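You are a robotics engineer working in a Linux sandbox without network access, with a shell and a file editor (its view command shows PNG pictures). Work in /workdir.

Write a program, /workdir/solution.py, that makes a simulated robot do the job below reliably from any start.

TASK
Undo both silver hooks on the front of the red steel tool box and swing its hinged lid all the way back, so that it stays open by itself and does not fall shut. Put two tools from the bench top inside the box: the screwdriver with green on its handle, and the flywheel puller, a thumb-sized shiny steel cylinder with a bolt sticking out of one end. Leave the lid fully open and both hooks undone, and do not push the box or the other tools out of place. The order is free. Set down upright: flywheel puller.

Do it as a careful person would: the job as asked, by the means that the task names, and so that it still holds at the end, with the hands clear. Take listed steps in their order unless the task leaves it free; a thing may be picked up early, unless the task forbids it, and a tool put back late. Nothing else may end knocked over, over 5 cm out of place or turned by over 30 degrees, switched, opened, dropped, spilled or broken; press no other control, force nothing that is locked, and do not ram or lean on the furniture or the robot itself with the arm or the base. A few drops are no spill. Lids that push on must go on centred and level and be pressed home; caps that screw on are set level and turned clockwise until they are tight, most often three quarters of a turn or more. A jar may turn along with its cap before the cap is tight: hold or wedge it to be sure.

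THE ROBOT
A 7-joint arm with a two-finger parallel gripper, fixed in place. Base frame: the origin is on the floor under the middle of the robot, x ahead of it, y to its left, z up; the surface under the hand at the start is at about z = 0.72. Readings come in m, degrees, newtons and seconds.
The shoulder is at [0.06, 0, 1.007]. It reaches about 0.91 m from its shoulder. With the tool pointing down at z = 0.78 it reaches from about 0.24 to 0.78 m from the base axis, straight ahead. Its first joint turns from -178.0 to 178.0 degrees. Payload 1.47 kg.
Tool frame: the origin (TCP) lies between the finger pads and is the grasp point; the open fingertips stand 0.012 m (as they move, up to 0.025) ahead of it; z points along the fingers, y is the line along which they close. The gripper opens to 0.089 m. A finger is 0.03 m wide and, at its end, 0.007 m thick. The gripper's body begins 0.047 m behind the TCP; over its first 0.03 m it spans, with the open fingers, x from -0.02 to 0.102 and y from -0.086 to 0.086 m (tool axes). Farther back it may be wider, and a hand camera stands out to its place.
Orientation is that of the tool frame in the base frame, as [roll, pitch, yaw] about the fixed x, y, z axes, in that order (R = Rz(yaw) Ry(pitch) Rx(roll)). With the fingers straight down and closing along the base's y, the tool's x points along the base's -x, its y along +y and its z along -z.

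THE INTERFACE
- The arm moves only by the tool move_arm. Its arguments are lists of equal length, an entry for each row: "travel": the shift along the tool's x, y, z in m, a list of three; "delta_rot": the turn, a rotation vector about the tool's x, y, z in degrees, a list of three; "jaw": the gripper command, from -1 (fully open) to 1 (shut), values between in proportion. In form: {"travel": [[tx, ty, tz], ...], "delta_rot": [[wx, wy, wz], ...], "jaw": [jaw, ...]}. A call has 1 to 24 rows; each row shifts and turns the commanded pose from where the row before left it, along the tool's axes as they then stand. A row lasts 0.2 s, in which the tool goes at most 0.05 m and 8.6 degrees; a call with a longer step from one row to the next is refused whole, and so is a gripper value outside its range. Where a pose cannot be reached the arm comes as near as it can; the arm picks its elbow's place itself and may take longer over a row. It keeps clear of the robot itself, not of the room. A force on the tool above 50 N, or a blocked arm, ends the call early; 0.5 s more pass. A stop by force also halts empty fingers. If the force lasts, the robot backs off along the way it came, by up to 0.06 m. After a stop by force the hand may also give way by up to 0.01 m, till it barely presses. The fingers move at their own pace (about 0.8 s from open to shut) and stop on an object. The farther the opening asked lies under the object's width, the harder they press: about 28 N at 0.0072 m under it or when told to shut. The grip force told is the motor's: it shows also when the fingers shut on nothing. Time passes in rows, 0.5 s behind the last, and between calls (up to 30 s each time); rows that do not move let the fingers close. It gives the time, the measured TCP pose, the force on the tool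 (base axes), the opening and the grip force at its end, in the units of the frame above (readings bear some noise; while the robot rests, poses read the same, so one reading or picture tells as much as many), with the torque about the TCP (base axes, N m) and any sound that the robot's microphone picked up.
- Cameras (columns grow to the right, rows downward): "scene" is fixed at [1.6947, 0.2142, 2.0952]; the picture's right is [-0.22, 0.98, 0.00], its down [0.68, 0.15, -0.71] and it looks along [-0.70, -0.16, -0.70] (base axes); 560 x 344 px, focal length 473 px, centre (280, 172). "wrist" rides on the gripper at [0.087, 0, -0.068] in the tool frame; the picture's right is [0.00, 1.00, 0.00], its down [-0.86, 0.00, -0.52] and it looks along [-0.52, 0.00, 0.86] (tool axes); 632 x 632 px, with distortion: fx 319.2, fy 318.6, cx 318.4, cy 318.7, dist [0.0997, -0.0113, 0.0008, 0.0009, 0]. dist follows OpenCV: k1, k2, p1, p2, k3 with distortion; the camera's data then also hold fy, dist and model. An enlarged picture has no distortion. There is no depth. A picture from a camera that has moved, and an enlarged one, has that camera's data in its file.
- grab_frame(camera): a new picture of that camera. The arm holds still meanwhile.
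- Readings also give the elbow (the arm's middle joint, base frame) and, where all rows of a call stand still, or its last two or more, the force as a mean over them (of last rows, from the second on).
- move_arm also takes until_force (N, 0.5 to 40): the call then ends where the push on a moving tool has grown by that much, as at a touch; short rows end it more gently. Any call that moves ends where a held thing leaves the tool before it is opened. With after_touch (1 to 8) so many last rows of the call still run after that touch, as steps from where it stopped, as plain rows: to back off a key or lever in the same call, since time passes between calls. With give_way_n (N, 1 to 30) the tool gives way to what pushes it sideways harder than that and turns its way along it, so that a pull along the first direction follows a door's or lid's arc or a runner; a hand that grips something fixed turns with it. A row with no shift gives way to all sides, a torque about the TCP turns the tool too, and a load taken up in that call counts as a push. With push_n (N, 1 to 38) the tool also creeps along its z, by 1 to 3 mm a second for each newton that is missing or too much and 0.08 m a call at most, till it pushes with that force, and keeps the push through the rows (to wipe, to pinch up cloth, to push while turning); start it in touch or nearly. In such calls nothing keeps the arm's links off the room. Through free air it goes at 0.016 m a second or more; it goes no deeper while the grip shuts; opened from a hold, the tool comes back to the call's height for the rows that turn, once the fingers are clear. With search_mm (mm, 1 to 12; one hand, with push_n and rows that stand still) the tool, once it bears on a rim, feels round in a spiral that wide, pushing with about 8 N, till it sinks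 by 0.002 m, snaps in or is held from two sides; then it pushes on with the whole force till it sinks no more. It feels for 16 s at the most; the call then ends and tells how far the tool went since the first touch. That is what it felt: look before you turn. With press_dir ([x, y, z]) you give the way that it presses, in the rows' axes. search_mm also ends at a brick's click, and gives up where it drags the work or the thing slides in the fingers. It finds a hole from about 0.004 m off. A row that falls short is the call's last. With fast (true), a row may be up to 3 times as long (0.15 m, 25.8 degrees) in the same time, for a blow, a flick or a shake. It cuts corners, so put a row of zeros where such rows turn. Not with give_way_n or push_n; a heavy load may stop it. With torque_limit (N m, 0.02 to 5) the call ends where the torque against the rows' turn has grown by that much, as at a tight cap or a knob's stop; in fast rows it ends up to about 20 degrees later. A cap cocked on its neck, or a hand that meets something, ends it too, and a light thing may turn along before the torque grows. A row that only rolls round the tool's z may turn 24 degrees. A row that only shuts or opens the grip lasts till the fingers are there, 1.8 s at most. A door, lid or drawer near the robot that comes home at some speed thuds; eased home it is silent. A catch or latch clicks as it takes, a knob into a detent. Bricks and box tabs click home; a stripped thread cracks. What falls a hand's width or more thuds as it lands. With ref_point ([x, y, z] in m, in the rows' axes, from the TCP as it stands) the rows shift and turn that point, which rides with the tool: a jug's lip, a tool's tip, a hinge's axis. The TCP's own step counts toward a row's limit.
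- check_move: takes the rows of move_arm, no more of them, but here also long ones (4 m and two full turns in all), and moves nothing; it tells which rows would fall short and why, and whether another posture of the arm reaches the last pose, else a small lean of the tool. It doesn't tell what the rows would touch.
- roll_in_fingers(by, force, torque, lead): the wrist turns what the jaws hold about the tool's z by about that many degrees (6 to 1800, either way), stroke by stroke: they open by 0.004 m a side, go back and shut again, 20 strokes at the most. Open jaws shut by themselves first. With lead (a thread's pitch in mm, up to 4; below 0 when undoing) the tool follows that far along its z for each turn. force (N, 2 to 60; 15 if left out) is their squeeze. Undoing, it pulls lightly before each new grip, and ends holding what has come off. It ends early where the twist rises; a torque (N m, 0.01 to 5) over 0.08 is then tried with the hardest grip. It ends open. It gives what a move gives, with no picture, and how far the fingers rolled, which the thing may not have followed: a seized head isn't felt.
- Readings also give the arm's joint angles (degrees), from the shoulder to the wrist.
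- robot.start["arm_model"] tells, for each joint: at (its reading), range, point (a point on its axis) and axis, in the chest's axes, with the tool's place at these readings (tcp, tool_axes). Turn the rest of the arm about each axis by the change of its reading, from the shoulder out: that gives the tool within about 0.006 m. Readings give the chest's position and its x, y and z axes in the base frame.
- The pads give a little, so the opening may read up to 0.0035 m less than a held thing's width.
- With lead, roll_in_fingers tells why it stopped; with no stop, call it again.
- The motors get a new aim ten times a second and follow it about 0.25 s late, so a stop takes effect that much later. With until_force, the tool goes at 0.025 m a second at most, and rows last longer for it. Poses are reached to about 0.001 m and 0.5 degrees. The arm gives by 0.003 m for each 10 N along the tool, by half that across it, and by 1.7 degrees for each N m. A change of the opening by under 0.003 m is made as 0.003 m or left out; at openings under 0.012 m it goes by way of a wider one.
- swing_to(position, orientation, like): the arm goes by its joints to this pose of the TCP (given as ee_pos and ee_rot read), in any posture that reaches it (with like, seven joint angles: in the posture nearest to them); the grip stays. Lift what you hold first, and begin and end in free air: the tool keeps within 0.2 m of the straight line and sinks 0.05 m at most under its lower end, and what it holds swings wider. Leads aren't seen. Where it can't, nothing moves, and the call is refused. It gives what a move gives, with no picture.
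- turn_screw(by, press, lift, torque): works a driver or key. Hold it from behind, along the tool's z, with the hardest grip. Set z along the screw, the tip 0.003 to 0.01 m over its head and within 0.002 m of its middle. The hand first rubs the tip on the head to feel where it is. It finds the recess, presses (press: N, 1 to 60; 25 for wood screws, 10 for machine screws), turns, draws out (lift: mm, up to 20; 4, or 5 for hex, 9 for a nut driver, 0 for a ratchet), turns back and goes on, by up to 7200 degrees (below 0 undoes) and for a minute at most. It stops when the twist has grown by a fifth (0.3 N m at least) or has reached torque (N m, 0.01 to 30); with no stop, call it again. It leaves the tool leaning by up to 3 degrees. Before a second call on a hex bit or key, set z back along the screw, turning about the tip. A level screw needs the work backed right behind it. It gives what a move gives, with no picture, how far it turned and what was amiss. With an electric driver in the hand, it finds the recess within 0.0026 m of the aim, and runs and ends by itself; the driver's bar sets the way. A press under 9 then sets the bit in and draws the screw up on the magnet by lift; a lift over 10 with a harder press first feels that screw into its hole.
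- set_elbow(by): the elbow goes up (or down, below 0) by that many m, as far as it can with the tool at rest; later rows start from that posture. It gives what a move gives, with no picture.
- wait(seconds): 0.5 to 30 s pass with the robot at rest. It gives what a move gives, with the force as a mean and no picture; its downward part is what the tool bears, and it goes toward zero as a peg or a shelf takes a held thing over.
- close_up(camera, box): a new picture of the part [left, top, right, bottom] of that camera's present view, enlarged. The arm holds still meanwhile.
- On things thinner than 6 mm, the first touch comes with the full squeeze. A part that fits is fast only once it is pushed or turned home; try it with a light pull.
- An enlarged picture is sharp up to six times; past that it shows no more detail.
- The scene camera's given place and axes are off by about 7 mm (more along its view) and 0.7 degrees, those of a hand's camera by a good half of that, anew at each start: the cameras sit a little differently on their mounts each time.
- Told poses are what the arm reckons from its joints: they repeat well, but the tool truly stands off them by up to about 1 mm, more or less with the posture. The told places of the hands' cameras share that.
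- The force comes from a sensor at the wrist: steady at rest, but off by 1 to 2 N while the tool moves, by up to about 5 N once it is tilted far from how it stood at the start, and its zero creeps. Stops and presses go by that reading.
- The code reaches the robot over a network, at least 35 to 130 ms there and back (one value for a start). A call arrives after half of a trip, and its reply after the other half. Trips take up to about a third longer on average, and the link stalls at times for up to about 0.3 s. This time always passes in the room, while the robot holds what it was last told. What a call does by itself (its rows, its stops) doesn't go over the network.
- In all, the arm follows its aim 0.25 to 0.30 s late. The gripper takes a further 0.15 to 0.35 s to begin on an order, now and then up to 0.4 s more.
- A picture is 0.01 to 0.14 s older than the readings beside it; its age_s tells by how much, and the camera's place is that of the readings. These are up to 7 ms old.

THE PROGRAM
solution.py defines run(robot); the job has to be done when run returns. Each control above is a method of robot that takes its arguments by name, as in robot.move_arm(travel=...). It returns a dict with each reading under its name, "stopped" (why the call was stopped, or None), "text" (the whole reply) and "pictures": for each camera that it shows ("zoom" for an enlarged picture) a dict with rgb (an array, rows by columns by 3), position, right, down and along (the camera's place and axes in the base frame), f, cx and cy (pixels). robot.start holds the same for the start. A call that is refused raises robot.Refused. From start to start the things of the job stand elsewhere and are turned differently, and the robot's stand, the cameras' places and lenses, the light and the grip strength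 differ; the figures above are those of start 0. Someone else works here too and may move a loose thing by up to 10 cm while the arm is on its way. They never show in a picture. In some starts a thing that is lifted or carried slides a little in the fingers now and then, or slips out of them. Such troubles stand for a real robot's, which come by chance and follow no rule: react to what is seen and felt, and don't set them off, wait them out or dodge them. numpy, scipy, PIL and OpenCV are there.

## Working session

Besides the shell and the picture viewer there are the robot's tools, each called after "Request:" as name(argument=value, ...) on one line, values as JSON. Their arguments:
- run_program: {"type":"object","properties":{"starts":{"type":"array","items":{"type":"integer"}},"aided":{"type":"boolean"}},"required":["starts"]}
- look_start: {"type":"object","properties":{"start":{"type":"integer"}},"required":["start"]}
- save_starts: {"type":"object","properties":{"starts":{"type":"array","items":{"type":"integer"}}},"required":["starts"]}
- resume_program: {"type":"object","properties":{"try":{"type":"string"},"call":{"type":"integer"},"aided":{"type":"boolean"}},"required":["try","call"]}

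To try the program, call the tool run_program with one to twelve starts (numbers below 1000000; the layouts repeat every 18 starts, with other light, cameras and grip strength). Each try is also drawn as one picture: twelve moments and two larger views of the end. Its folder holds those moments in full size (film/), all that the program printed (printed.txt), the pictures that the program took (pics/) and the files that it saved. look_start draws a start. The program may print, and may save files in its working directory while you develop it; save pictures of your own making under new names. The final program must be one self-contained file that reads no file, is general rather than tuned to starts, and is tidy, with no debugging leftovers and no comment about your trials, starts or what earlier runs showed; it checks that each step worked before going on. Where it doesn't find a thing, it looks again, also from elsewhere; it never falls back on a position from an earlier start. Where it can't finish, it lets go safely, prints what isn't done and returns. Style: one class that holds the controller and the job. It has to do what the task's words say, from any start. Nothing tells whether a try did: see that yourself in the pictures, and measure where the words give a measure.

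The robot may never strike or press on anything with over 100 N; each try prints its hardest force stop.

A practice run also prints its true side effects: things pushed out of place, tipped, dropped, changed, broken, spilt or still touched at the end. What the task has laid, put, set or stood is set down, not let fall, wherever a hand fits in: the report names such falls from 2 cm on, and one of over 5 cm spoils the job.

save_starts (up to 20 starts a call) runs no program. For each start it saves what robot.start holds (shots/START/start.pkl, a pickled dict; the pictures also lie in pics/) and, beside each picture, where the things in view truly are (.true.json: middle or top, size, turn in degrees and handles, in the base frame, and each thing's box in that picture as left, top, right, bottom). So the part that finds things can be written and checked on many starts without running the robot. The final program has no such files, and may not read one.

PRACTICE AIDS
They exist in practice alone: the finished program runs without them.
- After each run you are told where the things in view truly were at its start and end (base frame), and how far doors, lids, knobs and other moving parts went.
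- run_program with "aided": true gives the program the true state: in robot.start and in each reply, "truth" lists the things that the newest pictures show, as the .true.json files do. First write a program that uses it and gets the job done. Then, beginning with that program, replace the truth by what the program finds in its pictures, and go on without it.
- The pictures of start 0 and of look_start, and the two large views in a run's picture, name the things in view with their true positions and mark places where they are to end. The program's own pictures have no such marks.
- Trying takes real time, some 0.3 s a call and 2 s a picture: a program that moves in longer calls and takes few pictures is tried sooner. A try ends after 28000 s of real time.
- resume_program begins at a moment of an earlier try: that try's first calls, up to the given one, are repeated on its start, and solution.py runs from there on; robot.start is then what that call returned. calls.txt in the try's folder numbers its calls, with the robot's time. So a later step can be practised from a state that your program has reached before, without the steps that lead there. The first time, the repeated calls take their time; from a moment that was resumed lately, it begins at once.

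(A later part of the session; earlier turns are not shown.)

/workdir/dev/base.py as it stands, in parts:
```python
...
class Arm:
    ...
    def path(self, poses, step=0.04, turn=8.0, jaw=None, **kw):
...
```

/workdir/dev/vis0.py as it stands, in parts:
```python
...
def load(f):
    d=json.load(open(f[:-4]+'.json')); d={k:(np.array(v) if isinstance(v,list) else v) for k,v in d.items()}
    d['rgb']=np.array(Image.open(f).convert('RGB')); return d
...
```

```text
truly, at the start (base frame, m): left tool box hook middle [0.717, 0.2, 0.833], turned to 0.0 degrees (shut 0.0, open 90.0); right tool box hook middle [0.483, 0.2, 0.833], turned to 0.0 degrees (shut 0.0, open 90.0); tool box lid middle [0.6, 0.112, 0.856], turned to -0.0 degrees (shut 0.0, open 100.0); flywheel puller middle [0.725, -0.255, 0.74], turned 180.0 degrees; flat screwdriver middle [0.385, -0.437, 0.731], turned -94.0 degrees
truly, at the end (base frame, m): left tool box hook middle [0.748, 0.201, 0.788], turned to 90.0 degrees (shut 0.0, open 90.0); right tool box hook middle [0.45, 0.2, 0.788], turned to 90.0 degrees (shut 0.0, open 90.0); tool box lid middle [0.6, -0.014, 0.909], turned to 100.0 degrees (shut 0.0, open 100.0); flywheel puller middle [0.485, 0.111, 0.743], turned 60.0 degrees; steel tool box top [0.599, 0.11, 0.722], turned -180.0 degrees; flat screwdriver middle [0.621, 0.109, 0.734], turned 0.0 degrees; puller bolt middle [0.485, 0.111, 0.782], turned to 0.0 degrees (shut 0.0, open 1440.0); steel tool box middle [0.599, 0.11, 0.775], turned -180.0 degrees; puller spindle middle [0.485, 0.111, 0.759], slid to 0.0 (shut 0.0, open 0.006)
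truly, parts that move: left tool box hook turns from 0 (shut) to 90 (open) degrees: 0 at the start, 0 to 90 on the way, 90 at the end; right tool box hook turns from 0 (shut) to 90 (open) degrees: 0 at the start, 0 to 90 on the way, 90 at the end; tool box lid turns from 0 (shut) to 100 (open) degrees: -0 at the start, -0 to 100 on the way, 100 at the end; puller bolt turns from 0 (shut) to 1440 (open) degrees: 0 at the start, 0 to 0 on the way, 0 at the end; puller spindle slides from 0 (shut) to 6 (open) mm: 0 at the start, 0 to 0 on the way, 0 at the end
, 67, -141] [-0.1, 0.0, -0.1] 0.0547 
0.027 28.1
t148 go [ 0.725 -0.255  0.8  ] err [ 0.1 -0.3 -0.1] [-22, 65, 2, 44, -1, 71, -141] [-0.3, 0.0, -1.8] 0.027 
   TRUTH flywheel puller [ 0.725 -0.255  0.783] 180.0 0 in tool [0.0003 0.     0.0169]
t150 go [ 0.725 -0.255  0.86 ] err [-0.4 -0.4 -0.9] [-22, 64, 2, 37, -2, 80, -141] [-0.1, 0.0, -2.2] 0.027 
   TRUTH flywheel puller [ 0.724 -0.255  0.842] 180.0 0 in tool [ 0.0006 -0.0003  0.0171]
t153 go [ 0.5  -0.15  1.08] err [0.4 0.2 0. ] [-18, -3, 0, 101, 0, 81, -139] [0.0, -0.2, -1.6] 0.027 
   TRUTH flywheel puller [ 0.5   -0.149  1.063] -180.0 0 in tool [0.0009 0.     0.017 ]
t158 go [0.485 0.11  1.08 ] err [ 0.7  0.4 -0.4] [-10, -8, 23, 107, 3, 81, 12] [0.0, -0.3, -1.9] 0.027 
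   TRUTH flywheel puller [0.486 0.11  1.062] 60.0 0 in tool [0.0003 0.0004 0.0176]
t161 go [0.485 0.11  0.92 ] err [ 0.7 -0.3 -0.5] [-9, -3, 23, 128, 1, 54, 14] [-0.3, -0.3, -1.6] 0.027 
   TRUTH flywheel puller [0.486 0.11  0.902] 60.0 0 in tool [ 0.0003 -0.0003  0.0175]
dev 0.018203335020166904 [-66. -13.  77. 128.  15.  56.   3.]
swing [0.485 0.11  0.92 ] -> [0.485  0.1103 0.9197] [179.8, 0.0, 0.1] [-63.0, -10.7, 75.3, 127.7, 12.3, 55.7, 4.9] None
t164 go [0.485 0.11  0.78 ] err [-0.4  0.   0.1] [-42, 24, 55, 134, -34, 37, 39] [-0.1, -0.1, -2.1] 0.027 
   TRUTH flywheel puller [0.485 0.11  0.763] 60.0 0 in tool [ 0.0004 -0.0001  0.0171]
gap 0.0023889137106739566
STOP stopped in row 7: the force on the tool changed by as much as was asked; the commanded pose now lies on the row's line, as far along as the tool got
t168 go [0.485 0.11  0.75 ] err [-0.1  1.3 12.9] [-38, 26, 51, 133, -37, 35, 41] [-0.3, -0.1, -1.3] 0.027 
   TRUTH flywheel puller [0.485 0.111 0.746] 60.0 0 in tool [0.0001 0.0003 0.0169]
   TRUTH flat screwdriver [0.621 0.109 0.736] 0.0 2 in tool [0.1361 0.0025 0.0267]
   TRUTH steel tool box [0.599 0.108 0.777] -180.0 2 in tool [ 0.1141  0.0035 -0.0143]
t170 go [0.485 0.11  0.87 ] err [ 0.  -1.7  0.3] [-61, 8, 76, 132, -10, 47, 22] [-0.3, -0.2, -0.3] 0.0399 
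   TRUTH flywheel puller [0.485 0.111 0.743] 60.0 0 in tool [ 0.     -0.0029  0.1273]
   TRUTH flat screwdriver [0.621 0.109 0.734] 0.0 0 in tool [ 0.136  -0.0009  0.1363]
   TRUTH steel tool box [0.599 0.11  0.775] -180.0 0 in tool [ 0.114  -0.0019  0.0953]
t173 go [0.485 0.11  1.08 ] err [-1.  -1.8 -0.1] [-56, -18, 60, 107, 16, 83, 1] [0.0, -0.2, -0.4] 0.0885 
t176 go [0.6  0.14 1.08] err [-0.5 -2.7  0.2] [-33, 31, 69, 76, -28, 92, -58] [-0.1, 0.0, -0.2] 0.0885

start 13: the program ran to its end; ended at 179 s after 126 calls; force stops 0; side effects: none; picture: runs/007_start13/film.png
truly, at the start (base frame, m): left tool box hook middle [0.667, 0.251, 0.833], turned to 0.0 degrees (shut 0.0, open 90.0); right tool box hook middle [0.433, 0.251, 0.833], turned to 0.0 degrees (shut 0.0, open 90.0); tool box lid middle [0.55, 0.162, 0.856], turned to -0.0 degrees (shut 0.0, open 100.0); flywheel puller middle [0.675, -0.205, 0.74], turned 180.0 degrees; flat screwdriver middle [0.479, -0.355, 0.731], turned 176.0 degrees
truly, at the end (base frame, m): left tool box hook middle [0.698, 0.251, 0.788], turned to 90.0 degrees (shut 0.0, open 90.0); right tool box hook middle [0.401, 0.25, 0.788], turned to 90.0 degrees (shut 0.0, open 90.0); tool box lid middle [0.55, 0.036, 0.909], turned to 100.0 degrees (shut 0.0, open 100.0); flywheel puller middle [0.434, 0.16, 0.743], turned 60.0 degrees; steel tool box top [0.55, 0.16, 0.722], turned -180.0 degrees; flat screwdriver middle [0.571, 0.161, 0.734], turned 0.0 degrees; puller bolt middle [0.434, 0.16, 0.782], turned to 0.0 degrees (shut 0.0, open 1440.0); steel tool box middle [0.55, 0.16, 0.775], turned -180.0 degrees; puller spindle middle [0.434, 0.16, 0.759], slid to 0.0 (shut 0.0, open 0.006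)
truly, parts that move: left tool box hook turns from 0 (shut) to 90 (open) degrees: 0 at the start, 0 to 90 on the way, 90 at the end; right tool box hook turns from 0 (shut) to 90 (open) degrees: 0 at the start, 0 to 90 on the way, 90 at the end; tool box lid turns from 0 (shut) to 100 (open) degrees: -0 at the start, -0 to 100 on the way, 100 at the end; puller bolt turns from 0 (shut) to 1440 (open) degrees: 0 at the start, 0 to 0 on the way, 0 at the end; puller spindle slides from 0 (shut) to 6 (open) mm: 0 at the start, 0 to 0 on the way, 0 at the end; breather hose tip turns from -70 (shut) to 70 (open) degrees: -0 at the start, -0 to -0 on the way, -0 at the end
0.5, 82.7, -134.2] None
t133 go [ 0.645 -0.175  0.9  ] err [ 0.6 -0.2  0.4] [-14, 31, -3, 86, 2, 63, -162] [-0.4, 0.5, -0.2] 0.0889 
t137 go [ 0.645 -0.175  0.9  ] err [-0.3 -0.6  0.1] [-3, 32, -18, 86, 10, 64, -83] [-0.3, 0.2, -0.2] 0.0889 
t141 go [ 0.675 -0.205  0.83 ] err [ 0.3 -1.2 -0.1] [-15, 43, -5, 78, 4, 59, -141] [-0.4, 0.6, 0.0] 0.0549 
t146 go [ 0.675 -0.205  0.758] err [ 0.4  0.1 -0.3] [-16, 49, -4, 79, 4, 51, -140] [-0.2, 0.5, -0.4] 0.0549 
0.0268 28.4
t150 go [ 0.675 -0.205  0.8  ] err [-0.2  0.  -0.8] [-14, 46, -6, 79, 5, 56, -141] [-0.2, 0.5, -2.2] 0.0268 
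   TRUTH flywheel puller [ 0.675 -0.205  0.782] -180.0 0 in tool [-0.0001  0.0002  0.0172]
t152 go [ 0.675 -0.205  0.86 ] err [-0.3 -0.4 -0.9] [-15, 41, -6, 76, 4, 63, -141] [-0.3, 0.5, -2.9] 0.0268 
   TRUTH flywheel puller [ 0.675 -0.205  0.842] 180.0 0 in tool [0.0002 0.0005 0.0171]
t154 go [ 0.5  -0.15  1.08] err [-0.5  0.   0. ] [-13, -3, -6, 102, 0, 81, -138] [-0.4, 0.2, -2.4] 0.0268 
   TRUTH flywheel puller [ 0.5   -0.15   1.063] -180.0 0 in tool [-0.0002  0.0004  0.017 ]
t159 go [0.435 0.16  1.08 ] err [-0.  -0.3 -1.1] [-7, -16, 26, 113, 7, 81, 17] [-0.5, 0.4, -2.2] 0.0268 
   TRUTH flywheel puller [0.434 0.16  1.062] 60.0 0 in tool [-0.001  -0.0003  0.0169]
t162 go [0.435 0.16  0.92 ] err [-0.3  0.6 -0.4] [-6, -10, 28, 134, 6, 54, 18] [-0.3, 0.6, -2.0] 0.0268 
   TRUTH flywheel puller [0.434 0.161 0.903] 60.0 0 in tool [-0.0008 -0.0004  0.0166]
dev 0.01777356561860014 [-49. -24.  67. 133.  26.  59.   3.]
swing [0.435 0.16  0.92 ] -> [0.4351 0.1608 0.9197] [180.0, -0.2, -0.2] [-46.4, -21.7, 65.6, 133.5, 23.3, 57.9, 4.9] None
t165 go [0.435 0.16  0.78 ] err [0.1 0.  0.5] [-93, -19, 119, 141, 31, 33, 0] [-0.6, 0.5, -2.1] 0.0268 
   TRUTH flywheel puller [0.434 0.16  0.763] 60.0 0 in tool [-0.0012  0.      0.0175]
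gap 0.03181986143723364
STOP stopped in row 7: the force on the tool changed by as much as was asked; the commanded pose now lies on the row's line, as far along as the tool got
t168 go [0.435 0.16  0.75 ] err [-0.1 -0.5 10.4] [-98, -23, 125, 140, 37, 32, -4] [-1.1, -0.1, 0.3] 0.0268 
   TRUTH flywheel puller [0.434 0.16  0.744] 60.0 0 in tool [-0.001  -0.0005  0.0164]
t172 go [0.435 0.16  0.87 ] err [ 1.   0.8 -0.7] [-52, -13, 75, 138, 17, 47, 10] [0.1, 0.6, -0.9] 0.04 
t175 go [0.435 0.16  1.08 ] err [0.9 0.9 0. ] [-42, -25, 52, 112, 20, 85, 5] [-0.4, 0.7, -0.5] 0.0884 
t178 go [0.55 0.19 1.08] err [1.1 0.6 0.1] [-31, 19, 64, 86, -17, 86, -57] [-0.5, 0.7, -0.1] 0.0884
```

```bash
cd /workdir; ls; ls dev runs shots; cat dev/base.py; cat dev/kin.py
```

```text
dev
pics
runs
shots
solution.py
start0
tab.py
dev:
base.py
e1.py
e2.py
e3.py
e4.py
e5.py
kin.py
mont.py
t1.py
t2.py
t3.py
vis0.py

runs:
002_start1
003_start4
004_start3
005_start4
006_start12
006_start4
006_start6
007_start0
007_start1
007_start10
007_start11
007_start12
007_start13
007_start2
007_start3
007_start5
007_start7
007_start8
007_start9

shots:
0
1
10
11
12
13
14
15
16
17
2
3
4
5
6
7
8
9
import numpy as np, cv2, pickle
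from scipy.spatial.transform import Rotation as Rot
np.set_printoptions(precision=4, suppress=True, linewidth=150)

def down(yaw):
    """Fingers down, tool x (camera side) toward the heading yaw."""
    c, s = np.cos(np.radians(yaw)), np.sin(np.radians(yaw))
    return np.array([[c, s, 0], [s, -c, 0], [0, 0, -1.0]])
def rot(axis, deg):
    a=np.asarray(axis,float); return Rot.from_rotvec(a/np.linalg.norm(a)*np.radians(deg)).as_matrix()

class Arm:
    def __init__(self, robot):
        self.r = robot; self.jaw = -1.0; self.n=0
        self.take(robot.start)
        self.cp, self.cR = self.p.copy(), self.R.copy()
    def take(self, o):
        self.o = o
        if 'ee_pos' in o:
            self.p = np.array(o['ee_pos']); self.R = Rot.from_euler('xyz', o['ee_rot'], degrees=True).as_matrix()
        return o
    def rows(self, poses, step=0.04, turn=8.0):
        p, R = self.cp, self.cR
        T, W = [], []
        for q, S in poses:
            q=np.asarray(q,float)
            rv = Rot.from_matrix(R.T @ S).as_rotvec()
            n = max(1, int(np.ceil(max(np.linalg.norm(q - p) / step, np.degrees(np.linalg.norm(rv)) / turn))))
            for i in range(n):
                Ri = R @ Rot.from_rotvec(rv * i / n).as_matrix()
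                T.append((Ri.T @ (q - p) / n).tolist()); W.append(np.degrees(rv / n).tolist())
            p, R = q, S
        return T, W
    def path(self, poses, step=0.04, turn=8.0, jaw=None, **kw):
        if jaw is not None: self.jaw = jaw
        T, W = self.rows(poses, step, turn)
        for i in range(0, len(T), 24):
            o = self.take(self.r.move_arm(travel=T[i:i+24], delta_rot=W[i:i+24], jaw=[self.jaw]*len(T[i:i+24]), **kw))
            if o['stopped']: print('STOP', o['stopped']); break
        if not o['stopped'] and np.linalg.norm(self.p-poses[-1][0])>0.015: print(o['text']); raise RuntimeError('short')
        self.cp, self.cR = np.array(poses[-1][0],float), poses[-1][1]
        if o['stopped']: self.cp,self.cR=self.p,self.R
        return o
    def go(self, p, R=None, **kw):
        o=self.path([(p, self.cR if R is None else R)], **kw)
        print('t%.0f go'%o['time'], np.array(p), 'err', ((self.p-p)*1e3).round(1), np.round(o['joint angles']).astype(int).tolist(), o['ft_force'], o['width'], o.get('sound',''))
        self.watch()
        return o
    def swing(self,p,R,like=None):
        kw={} if like is None else {'like':list(like)}
        o=self.take(self.r.swing_to(position=list(map(float,p)),orientation=Rot.from_matrix(R).as_euler('xyz',degrees=True).tolist(),**kw))
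        self.cp,self.cR=np.array(p,float),R
        print('swing', np.array(p), '->', self.p, o['ee_rot'], o['joint angles'], o['stopped'])
        return o
    def grip(self,j):
        self.jaw=j
        return self.take(self.r.move_arm(travel=[[0,0,0]],delta_rot=[[0,0,0]],jaw=[j]))
    def truth(self,name,o=None):
        for t in (o or self.o).get('truth',[]):
            if t['name']==name: return t
    seen={}
    def watch(self):
        for t in self.o.get('truth',[]):
            if t['name'] in ('flywheel puller','flat screwdriver','steel tool box') and 'centre' in t:
                c=np.array(t['centre']); old=self.seen.get(t['name'])
                if old is None or np.linalg.norm(c-old)>0.002: print('   TRUTH',t['name'],c,t['yaw'],t['tilt'],'in tool',self.R.T@(c-self.p))
                self.seen[t['name']]=c
    def look(self,tag):
        self.r.wait(seconds=0.5)
        o=self.r.grab_frame(camera='wrist'); self.o=dict(self.o,truth=o['truth']); self.watch()
        self.n+=1; pickle.dump(dict(pic=o['pictures']['wrist'],truth=o['truth'],p=self.p,R=self.R,width=self.o['width']),open(f'v{self.n:02d}_{tag}.pkl','wb'))
        return o
import numpy as np, pickle
from scipy.spatial.transform import Rotation as Rot
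class Kin:
    def __init__(s, start):
        m=start['arm_model']; s.at=np.array(m['at']); s.rng=np.array(m['range']); s.pt=np.array(m['point'])+np.array(start['chest position'])
        s.ax=np.array(m['axis']); s.ax/=np.linalg.norm(s.ax,axis=1)[:,None]; s.tcp=np.array(m['tcp'])+np.array(start['chest position']); s.R0=np.array(m['tool_axes']).T
    def fk(s,q):
        R=np.eye(3); t=np.zeros(3); P=[];A=[]
        for i in range(7):
            P.append(R@s.pt[i]+t); A.append(R@s.ax[i])
            Ri=Rot.from_rotvec(s.ax[i]*np.radians(q[i]-s.at[i])).as_matrix()
            t=t+R@(s.pt[i]-Ri@s.pt[i]); R=R@Ri
        return R@s.tcp+t, R@s.R0, np.array(P), np.array(A)
    def ik(s,p,R,q=None,n=200):
        p=np.array(p,float)
        if q is None:
            b=np.degrees(np.arctan2(p[1],p[0])); h=np.degrees(np.arctan2(R[1,0],R[0,0]))
            q=[b,20,0,90,0,70,(b-h+180)%360-180]
        q=np.array(q,float)
        for k in range(n):
            x,S,P,A=s.fk(q)
            e=np.r_[p-x,0.3*Rot.from_matrix(R@S.T).as_rotvec()]
            J=np.r_[np.cross(A,x-P).T,0.3*A.T]
            Jp=J.T@np.linalg.inv(J@J.T+1e-4*np.eye(6))
            z=np.zeros(7); z[2]=-0.2*np.radians(q[2])*(k<n-30)
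            dq=Jp@e+(np.eye(7)-Jp@J)@z
            q=np.clip(q+np.degrees(dq)*min(1,0.2/max(abs(dq).max(),1e-9)),s.rng[:,0],s.rng[:,1])
        return q,np.linalg.norm(e)
if __name__=='__main__':
    exec(open('dev/base.py').read())
    k=Kin(pickle.load(open('shots/4/start.pkl','rb')))
    print(k.fk([44.1, 25.3, -12.5, 78.4, 5.3, 77.3, -58.3])[:3])
    print(k.fk([0,0,0,0,0,0,0]))
    for p in ([0.7,0.32,0.80],[0.75,0.22,0.80],[0.75,0.32,0.80],[0.41,0.22,0.8],[0.41,0.32,0.8]):
        for t in (0,20,45):
            q,e=k.ik(p,rot([0,1,0],-t)@down(90)); print(p,t,q.round(),round(e,4))
    for t in (0,20,40,60,80,100):
        a=np.radians(31+t); p=[0.55,0.027+0.12*np.cos(a),0.829+0.12*np.sin(a)]
        q,e=k.ik(p,rot([1,0,0],t*0.7)@down(0)); print(np.round(p,3),t,q.round(),round(e,4),k.fk(q)[2][[3,5]].round(3).tolist())
```

```bash
cd /workdir; cat dev/e5.py; cat dev/vis0.py; cat dev/mont.py
```

```text
import numpy as np, pickle
from scipy.spatial.transform import Rotation as Rot
class Kin:
    def __init__(s, start):
        m=start['arm_model']; s.at=np.array(m['at']); s.rng=np.array(m['range']); s.pt=np.array(m['point'])+np.array(start['chest position'])
        s.ax=np.array(m['axis']); s.ax/=np.linalg.norm(s.ax,axis=1)[:,None]; s.tcp=np.array(m['tcp'])+np.array(start['chest position']); s.R0=np.array(m['tool_axes']).T
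    def fk(s,q):
        R=np.eye(3); t=np.zeros(3); P=[];A=[]
        for i in range(7):
            P.append(R@s.pt[i]+t); A.append(R@s.ax[i])
            Ri=Rot.from_rotvec(s.ax[i]*np.radians(q[i]-s.at[i])).as_matrix()
            t=t+R@(s.pt[i]-Ri@s.pt[i]); R=R@Ri
        return R@s.tcp+t, R@s.R0, np.array(P), np.array(A)
    def ik(s,p,R,q=None,n=200):
        p=np.array(p,float)
        if q is None:
            b=np.degrees(np.arctan2(p[1],p[0])); h=np.degrees(np.arctan2(R[1,0],R[0,0]))
            q=[b,20,0,90,0,70,(b-h+180)%360-180]
        q=np.array(q,float)
        for k in range(n):
            x,S,P,A=s.fk(q)
            e=np.r_[p-x,0.3*Rot.from_matrix(R@S.T).as_rotvec()]
            J=np.r_[np.cross(A,x-P).T,0.3*A.T]
            Jp=J.T@np.linalg.inv(J@J.T+1e-4*np.eye(6))
            z=np.zeros(7); z[2]=-0.2*np.radians(q[2])*(k<n-30)
            dq=Jp@e+(np.eye(7)-Jp@J)@z
            q=np.clip(q+np.degrees(dq)*min(1,0.2/max(abs(dq).max(),1e-9)),s.rng[:,0],s.rng[:,1])
        return q,np.linalg.norm(e)
def jaw(w): return 1-2*w/0.089
from scipy.optimize import least_squares
def run(robot):
    a=Arm(robot); K=Kin(robot.start)
    def posture(p):
        R=down(0); b=np.degrees(np.arctan2(p[1],p[0]-.06))
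        def r(q):
            x,S,P,A=K.fk(q); return np.r_[(x-p)*1000,np.degrees(Rot.from_matrix(R@S.T).as_rotvec())*5,(A[5][0]+0.05)*50]
        q=least_squares(r,[b+30,25,-30,110,20,50,0],bounds=K.rng.T).x
        q0=np.array(a.o['joint angles']); print('dev',max(np.linalg.norm(K.fk(q0+(q-q0)*t)[0]-p) for t in np.linspace(0,1,11)),q.round())
        a.swing(p,R,q.tolist())
    def gap():
        x,S,P,A=K.fk(a.o['joint angles']); print('gap',(P[5]-0.08*A[5])[1]-(B[1]-0.112))
    B=np.array(a.truth('tool box lid')['pivot'])-[0,-0.083,0.109]
    print(B)
    a.swing([0.5,0.25,1.15],down(90),[30,20,0,90,0,70,-60]); a.look('A')
    a.go(B+[-0.04,0.09,0.33],down(125)); a.look('D')
    a.go(B+[0.04,0.09,0.30],down(55)); a.look('C')
    a.go(B+[0,0.12,0.28],down(90)); a.look('B')
    for s,tilt,name in ((-1,0,'right tool box hook'),(1,20,'left tool box hook')):
        R=rot([0,1,0],-tilt)@rot([1,0,0],-15)@down(90)
        def tcp(th):
            k=B+[s*0.11,0.098,0.074]+rot([0,s,0],th)@[s*0.009,0,0.043]
            return k-R@[-0.015,0,0.015]
        a.go(tcp(0)-R[:,2]*0.05,R,jaw=0.45); a.look('H%d'%(s>0))
        a.go(tcp(0),R,step=0.02,until_force=5)
        o=a.grip(0.86)
        for th in ([6,12,18],[24,30,36,42,48],[54,60,66,72,78,84]):
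            o=a.path([(tcp(t),R) for t in th])
            print(th[-1],a.p-tcp(th[-1]),o['ft_force'],o['width'],o['grasp_force'],(a.truth(name) or {}).get('now'),o.get('sound'))
        o=a.path([(tcp(84)-[0,0,0.025],R)],step=0.003,until_force=5)
        print('end',a.p-tcp(90),o['ft_force'],o['width'],o['grasp_force'],(a.truth(name) or {}).get('now'),o.get('sound'))
        a.grip(0.5)
        a.go(a.cp-R[:,2]*0.12)
    a.go(B+[0,0.12,0.28],down(90),jaw=-1); a.look('B2')
    H=B+[0,-0.083,0.109]
    def pose(th):
        R=rot([1,0,0],0.7*th)@down(0)
        return H+rot([1,0,0],th)@[0,0.103,0.062]-R[:,2]*0.008,R
    p,R=pose(0)
    a.go(p+[0,0,0.08],R,jaw=0.1)
    a.go(p,R,step=0.02,until_force=5)
    o=a.grip(1)
    for th in ([3,6,10],list(range(15,51,5)),list(range(55,96,5)),[97,99],[101]):
        o=a.path([pose(t) for t in th])
        print(th[-1],a.p-pose(th[-1])[0],o['ft_force'],o['width'],o['grasp_force'],(a.truth('tool box lid') or {}).get('now'),o.get('sound'))
    a.grip(0.3)
    a.go(a.cp-a.cR[:,2]*0.06)
    a.go(a.cp+[0,0,0.2],down(0),jaw=-1)
    a.go(B+[0,0.05,0.38],down(90)); a.look('O')
    # screwdriver
    a.go([0.42,-0.28,1.08],down(90)); a.look('S0')
    t=a.truth('flat screwdriver'); G=np.array(t['handles'][0]); h=t['yaw']%180+90
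    if h<90 or h>270: h+=180
    h=(t['yaw']-90)%180+90
    b=np.degrees(np.arctan2(G[1],G[0]-0.06))
    j7=(b-h+180)%360-180
    a.swing(G+[0,0,0.2],down(h),[b,20,0,110,0,60,j7]); a.look('S1')
    for k in range(3):
        t=a.truth('flat screwdriver'); G=np.array(t['handles'][0]); G=G+(np.array(t['centre'])-G)*0.2
        h=h+(t['yaw']-h+90)%180-90
        a.go([G[0],G[1],0.80],down(h),jaw=jaw(0.055)); a.look('S2')
        if np.linalg.norm(np.array(a.truth('flat screwdriver')['centre'])-t['centre'])<0.003: break
    a.go([G[0],G[1],0.7485],down(h),step=0.02,until_force=5)
    o=a.grip(1); print(o['width'],o['grasp_force']); a.look('S3')
    ahead=np.sign(a.R[:,0]@(np.array(t['centre'])-G))
    a.go([G[0],G[1],0.80]); a.look('S4')
    a.go([G[0],G[1],0.9]); a.go([0.42,-0.28,1.06]); a.look('S45')
    X=B+[0.02-0.04*ahead,0,0]
    if j7>0: a.go([0.42,-0.15,1.06],down(-90))
    else: a.go([0.42,-0.15,1.06],down(90))
    a.go(X+[0,0,0.34],down(0)); a.look('S5')
    a.go(X+[0,0,0.2]); posture(X+[0,0,0.2]); a.go(X+[0,0,0.06]); a.look('S6'); gap()
    a.go(X+[0,0,0.025],step=0.004,until_force=4)
    a.grip(jaw(0.036)); a.go(X+[0,0,0.15]); a.look('S7')
    a.go(X+[0,0,0.36],jaw=-1)
    # puller
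    a.swing([0.55,-0.12,1.08],down(120),[-14,10,0,86,0,84,-134]); a.look('P0')
    G=np.array(a.truth('flywheel puller')['centre'])
    for h in (145,60):
        a.go([G[0]-0.03,G[1]+0.03,0.90],down(h)); a.look('P1')
    for k in range(3):
        G=np.array(a.truth('flywheel puller')['centre'])
        a.go([G[0],G[1],0.83],down(120),jaw=jaw(0.055)); a.look('P2')
        if np.linalg.norm(np.array(a.truth('flywheel puller')['centre'])-G)<0.003: break
    a.go([G[0],G[1],0.758],step=0.02,until_force=5)
    o=a.grip(1); print(o['width'],o['grasp_force']); a.look('P3')
    a.go([G[0],G[1],0.80]); a.look('P4')
    a.go([G[0],G[1],0.86]); a.go([0.5,-0.15,1.08]); a.look('P45')
    X=B+[-0.115,0,0]
    a.go(X+[0,0,0.36],down(0)); a.look('P5')
    a.go(X+[0,0,0.2]); posture(X+[0,0,0.2]); a.go(X+[0,0,0.06]); a.look('P6'); gap()
    a.go(X+[0,0,0.03],step=0.004,until_force=4)
    a.grip(jaw(0.04)); a.go(X+[0,0,0.15]); a.look('P7')
    a.go(X+[0,0,0.36],jaw=-1)
    a.go(B+[0,0.03,0.36],down(90)); a.look('E')
import numpy as np, cv2, json
from PIL import Image
from scipy.spatial.transform import Rotation as Rot
from scipy.optimize import least_squares
from scipy.ndimage import map_coordinates, gaussian_filter1d
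np.set_printoptions(precision=4, suppress=True, linewidth=150)
def load(f):
    d=json.load(open(f[:-4]+'.json')); d={k:(np.array(v) if isinstance(v,list) else v) for k,v in d.items()}
    d['rgb']=np.array(Image.open(f).convert('RGB')); return d
class View:
    def __init__(s,pic):
        s.rgb=pic['rgb']; s.p0=np.array(pic['position']); s.R0=Rot.from_matrix(np.c_[pic['right'],pic['down'],pic['along']]).as_matrix()
        s.K=np.array([[pic['f'],0,pic['cx']],[0,pic.get('fy',pic['f']),pic['cy']],[0,0,1.]]); s.dist=np.array(pic.get('dist',np.zeros(5)),float)
        f=cv2.GaussianBlur(s.rgb.astype(np.float32),(0,0),0.7)
        s.red=(f[...,0]-f[...,1])/(f.sum(2)+30)
    def pose(s,m): return s.p0+s.R0@m[:3], s.R0@Rot.from_rotvec(m[3:6]).as_matrix()
    def proj(s,P,m):
        p,R=s.pose(m); c=(np.asarray(P)-p)@R; x=c[...,0]/c[...,2]; y=c[...,1]/c[...,2]; r=np.minimum(x*x+y*y,3); k1,k2,p1,p2,_=s.dist
        g=1+k1*r+k2*r*r
        return np.stack([s.K[0,0]*(x*g+2*p1*x*y+p2*(r+2*x*x))+s.K[0,2], s.K[1,1]*(y*g+p1*(r+2*y*y)+2*p2*x*y)+s.K[1,2]],-1)
    def ray(s,uv,m):
        p,R=s.pose(m); n=cv2.undistortPoints(np.array(uv,float).reshape(-1,1,2),s.K,s.dist).reshape(-1,2)
        d=np.c_[n,np.ones(len(n))]@R.T; return p,d/np.linalg.norm(d,axis=1)[:,None]
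def tri(obs,m):
    A=np.zeros((3,3));b=np.zeros(3)
    for v,uv in obs:
        p,d=v.ray([uv],m); M=np.eye(3)-np.outer(d[0],d[0]); A+=M; b+=M@p
    X=np.linalg.solve(A,b); return X,[np.round(v.proj(X,m)-uv,1).tolist() for v,uv in obs]
def place(U,b):
    return (U*b[4:7])@Rot.from_euler('z',b[3]).as_matrix().T+b[:3]
def outline(v,b,m):
    p,_=v.pose(m); c=(p-b[:3])@Rot.from_euler('z',b[3]).as_matrix()/b[4:7]
    lo=np.array([-1,-1,0.]);hi=np.ones(3); out=[];T=[]
    for a in range(3):
        i,j=[k for k in range(3) if k!=a]
        for si in (0,1):
            for sj in (0,1):
                vi=c[i]>hi[i] if si else c[i]<lo[i]; vj=c[j]>hi[j] if sj else c[j]<lo[j]
                if vi!=vj:
                    n=[50,24,18][a]; U=np.zeros((n,3)); U[:,a]=lo[a]+(hi[a]-lo[a])*np.linspace(.04,.96,n); U[:,i]=(lo,hi)[si][i]; U[:,j]=(lo,hi)[sj][j]
                    out.append(U); T.append(np.tile(np.eye(3)[a]*1e-3,(n,1)))
    return np.vstack(out),np.vstack(T)
def edges(v,b,m,reach):
    U,T=outline(v,b,m); uv=v.proj(place(U,b),m); t=v.proj(place(U+T,b),m)-uv; n=np.c_[t[:,1],-t[:,0]]; n/=np.linalg.norm(n,axis=1)[:,None]
    n*=np.sign(((v.proj(place(U*[.98,.98,.98]+[0,0,.01],b),m)-uv)*-n).sum(1))[:,None]
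    s=np.arange(-reach,reach+.1,.5); G=uv[:,None]+n[:,None]*s[None,:,None]
    ok=(G>2).all((1,2))&(G<629).all((1,2))&((uv[:,1]<345)|((abs(uv[:,0]-316)<95)&(uv[:,1]<530)))
    pr=map_coordinates(v.red,[G[...,1],G[...,0]],order=1); g=-gaussian_filter1d(pr,1.5,axis=1,order=1)
    k=g[:,1:-1].argmax(1)+1; r=np.arange(len(k)); a,c,d=g[r,k-1],g[r,k],g[r,k+1]
    off=s[k]+.5*np.clip(.5*(a-d)/np.minimum(a-2*c+d,-1e-9),-1,1); ok&=c>0.008
    return U[ok],(uv+n*off[:,None])[ok],n[ok]
def fit(views,b,free,m=None,show=None):
    m=np.zeros(6) if m is None else m; b=np.array(b,float)
    for reach in (16,8,4,3):
        E=[edges(v,b,m,reach) for v in views]
        def res(x):
            bb=b.copy(); bb[free]=x[6:]
            return np.concatenate([((v.proj(place(U,bb),x[:6])-q)*n).sum(1) for v,(U,q,n) in zip(views,E)]+[x[:3]/.004,x[3:6]/.007])
        r=least_squares(res,np.r_[m,b[free]],loss='soft_l1',f_scale=.5,x_scale=.01); m=r.x[:6]; b[free]=r.x[6:]
    print('n',len(r.fun),'med',np.median(abs(r.fun)).round(2),'mount mm',m[:3]*1e3,'deg',np.degrees(m[3:]),'box',b)
    return b,m
import sys
from PIL import Image, ImageDraw
out=sys.argv[1]; n=int(sys.argv[2]); fs=sys.argv[3:]
ims=[Image.open(f).convert('RGB') for f in fs]
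w=max(i.width for i in ims); h=max(i.height for i in ims)
m=Image.new('RGB',(w*n,h*((len(ims)+n-1)//n)))
for k,i in enumerate(ims):
    ImageDraw.Draw(i).text((3,3),fs[k][-40:],fill=(255,255,0))
    m.paste(i,((k%n)*w,(k//n)*h))
if m.width>1900: m=m.resize((1900,int(m.height*1900/m.width)),Image.LANCZOS)
m.save(out)
```

```bash
cd /workdir; ls runs/007_start0 runs/007_start0/pics | head -80; mkdir -p /tmp/v; cat > dev/dump.py <<'E'
import sys,pickle,glob,os
from PIL import Image
for f in sorted(glob.glob('runs/007_start*/v*.pkl')):
    d=pickle.load(open(f,'rb')); s=f.split('/')[1].split('start')[1]; t=os.path.basename(f)[:-4]
    Image.fromarray(d['pic']['rgb']).save(f'/tmp/v/s{s}_{t}.png')
E
python3 dev/dump.py; python3 dev/mont.py /tmp/m.png 3 /tmp/v/s0_v0[1-9]*.png
```

```text
runs/007_start0:
calls.txt
film
film.png
pics
printed.txt
solution.py
v01_A.pkl
v02_D.pkl
v03_C.pkl
v04_B.pkl
v05_H0.pkl
v06_H1.pkl
v07_B2.pkl
v08_O.pkl
v09_S0.pkl
v10_S1.pkl
v11_S2.pkl
v12_S3.pkl
v13_S4.pkl
v14_S45.pkl
v15_S5.pkl
v16_S6.pkl
v17_S7.pkl
v18_P0.pkl
v19_P1.pkl
v20_P1.pkl
v21_P2.pkl
v22_P3.pkl
v23_P4.pkl
v24_P45.pkl
v25_P5.pkl
v26_P6.pkl
v27_P7.pkl
v28_E.pkl

runs/007_start0/pics:
000_scene.json
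000_scene.png
000_wrist.json
000_wrist.png
004_wrist.json
004_wrist.png
007_wrist.json
007_wrist.png
011_wrist.json
011_wrist.png
014_wrist.json
014_wrist.png
018_wrist.json
018_wrist.png
032_wrist.json
032_wrist.png
046_wrist.json
046_wrist.png
064_wrist.json
064_wrist.png
068_wrist.json
068_wrist.png
072_wrist.json
072_wrist.png
075_wrist.json
075_wrist.png
080_wrist.json
080_wrist.png
083_wrist.json
083_wrist.png
088_wrist.json
088_wrist.png
093_wrist.json
093_wrist.png
099_wrist.json
099_wrist.png
105_wrist.json
105_wrist.png
110_wrist.json
110_wrist.png
113_wrist.json
113_wrist.png
117_wrist.json
```

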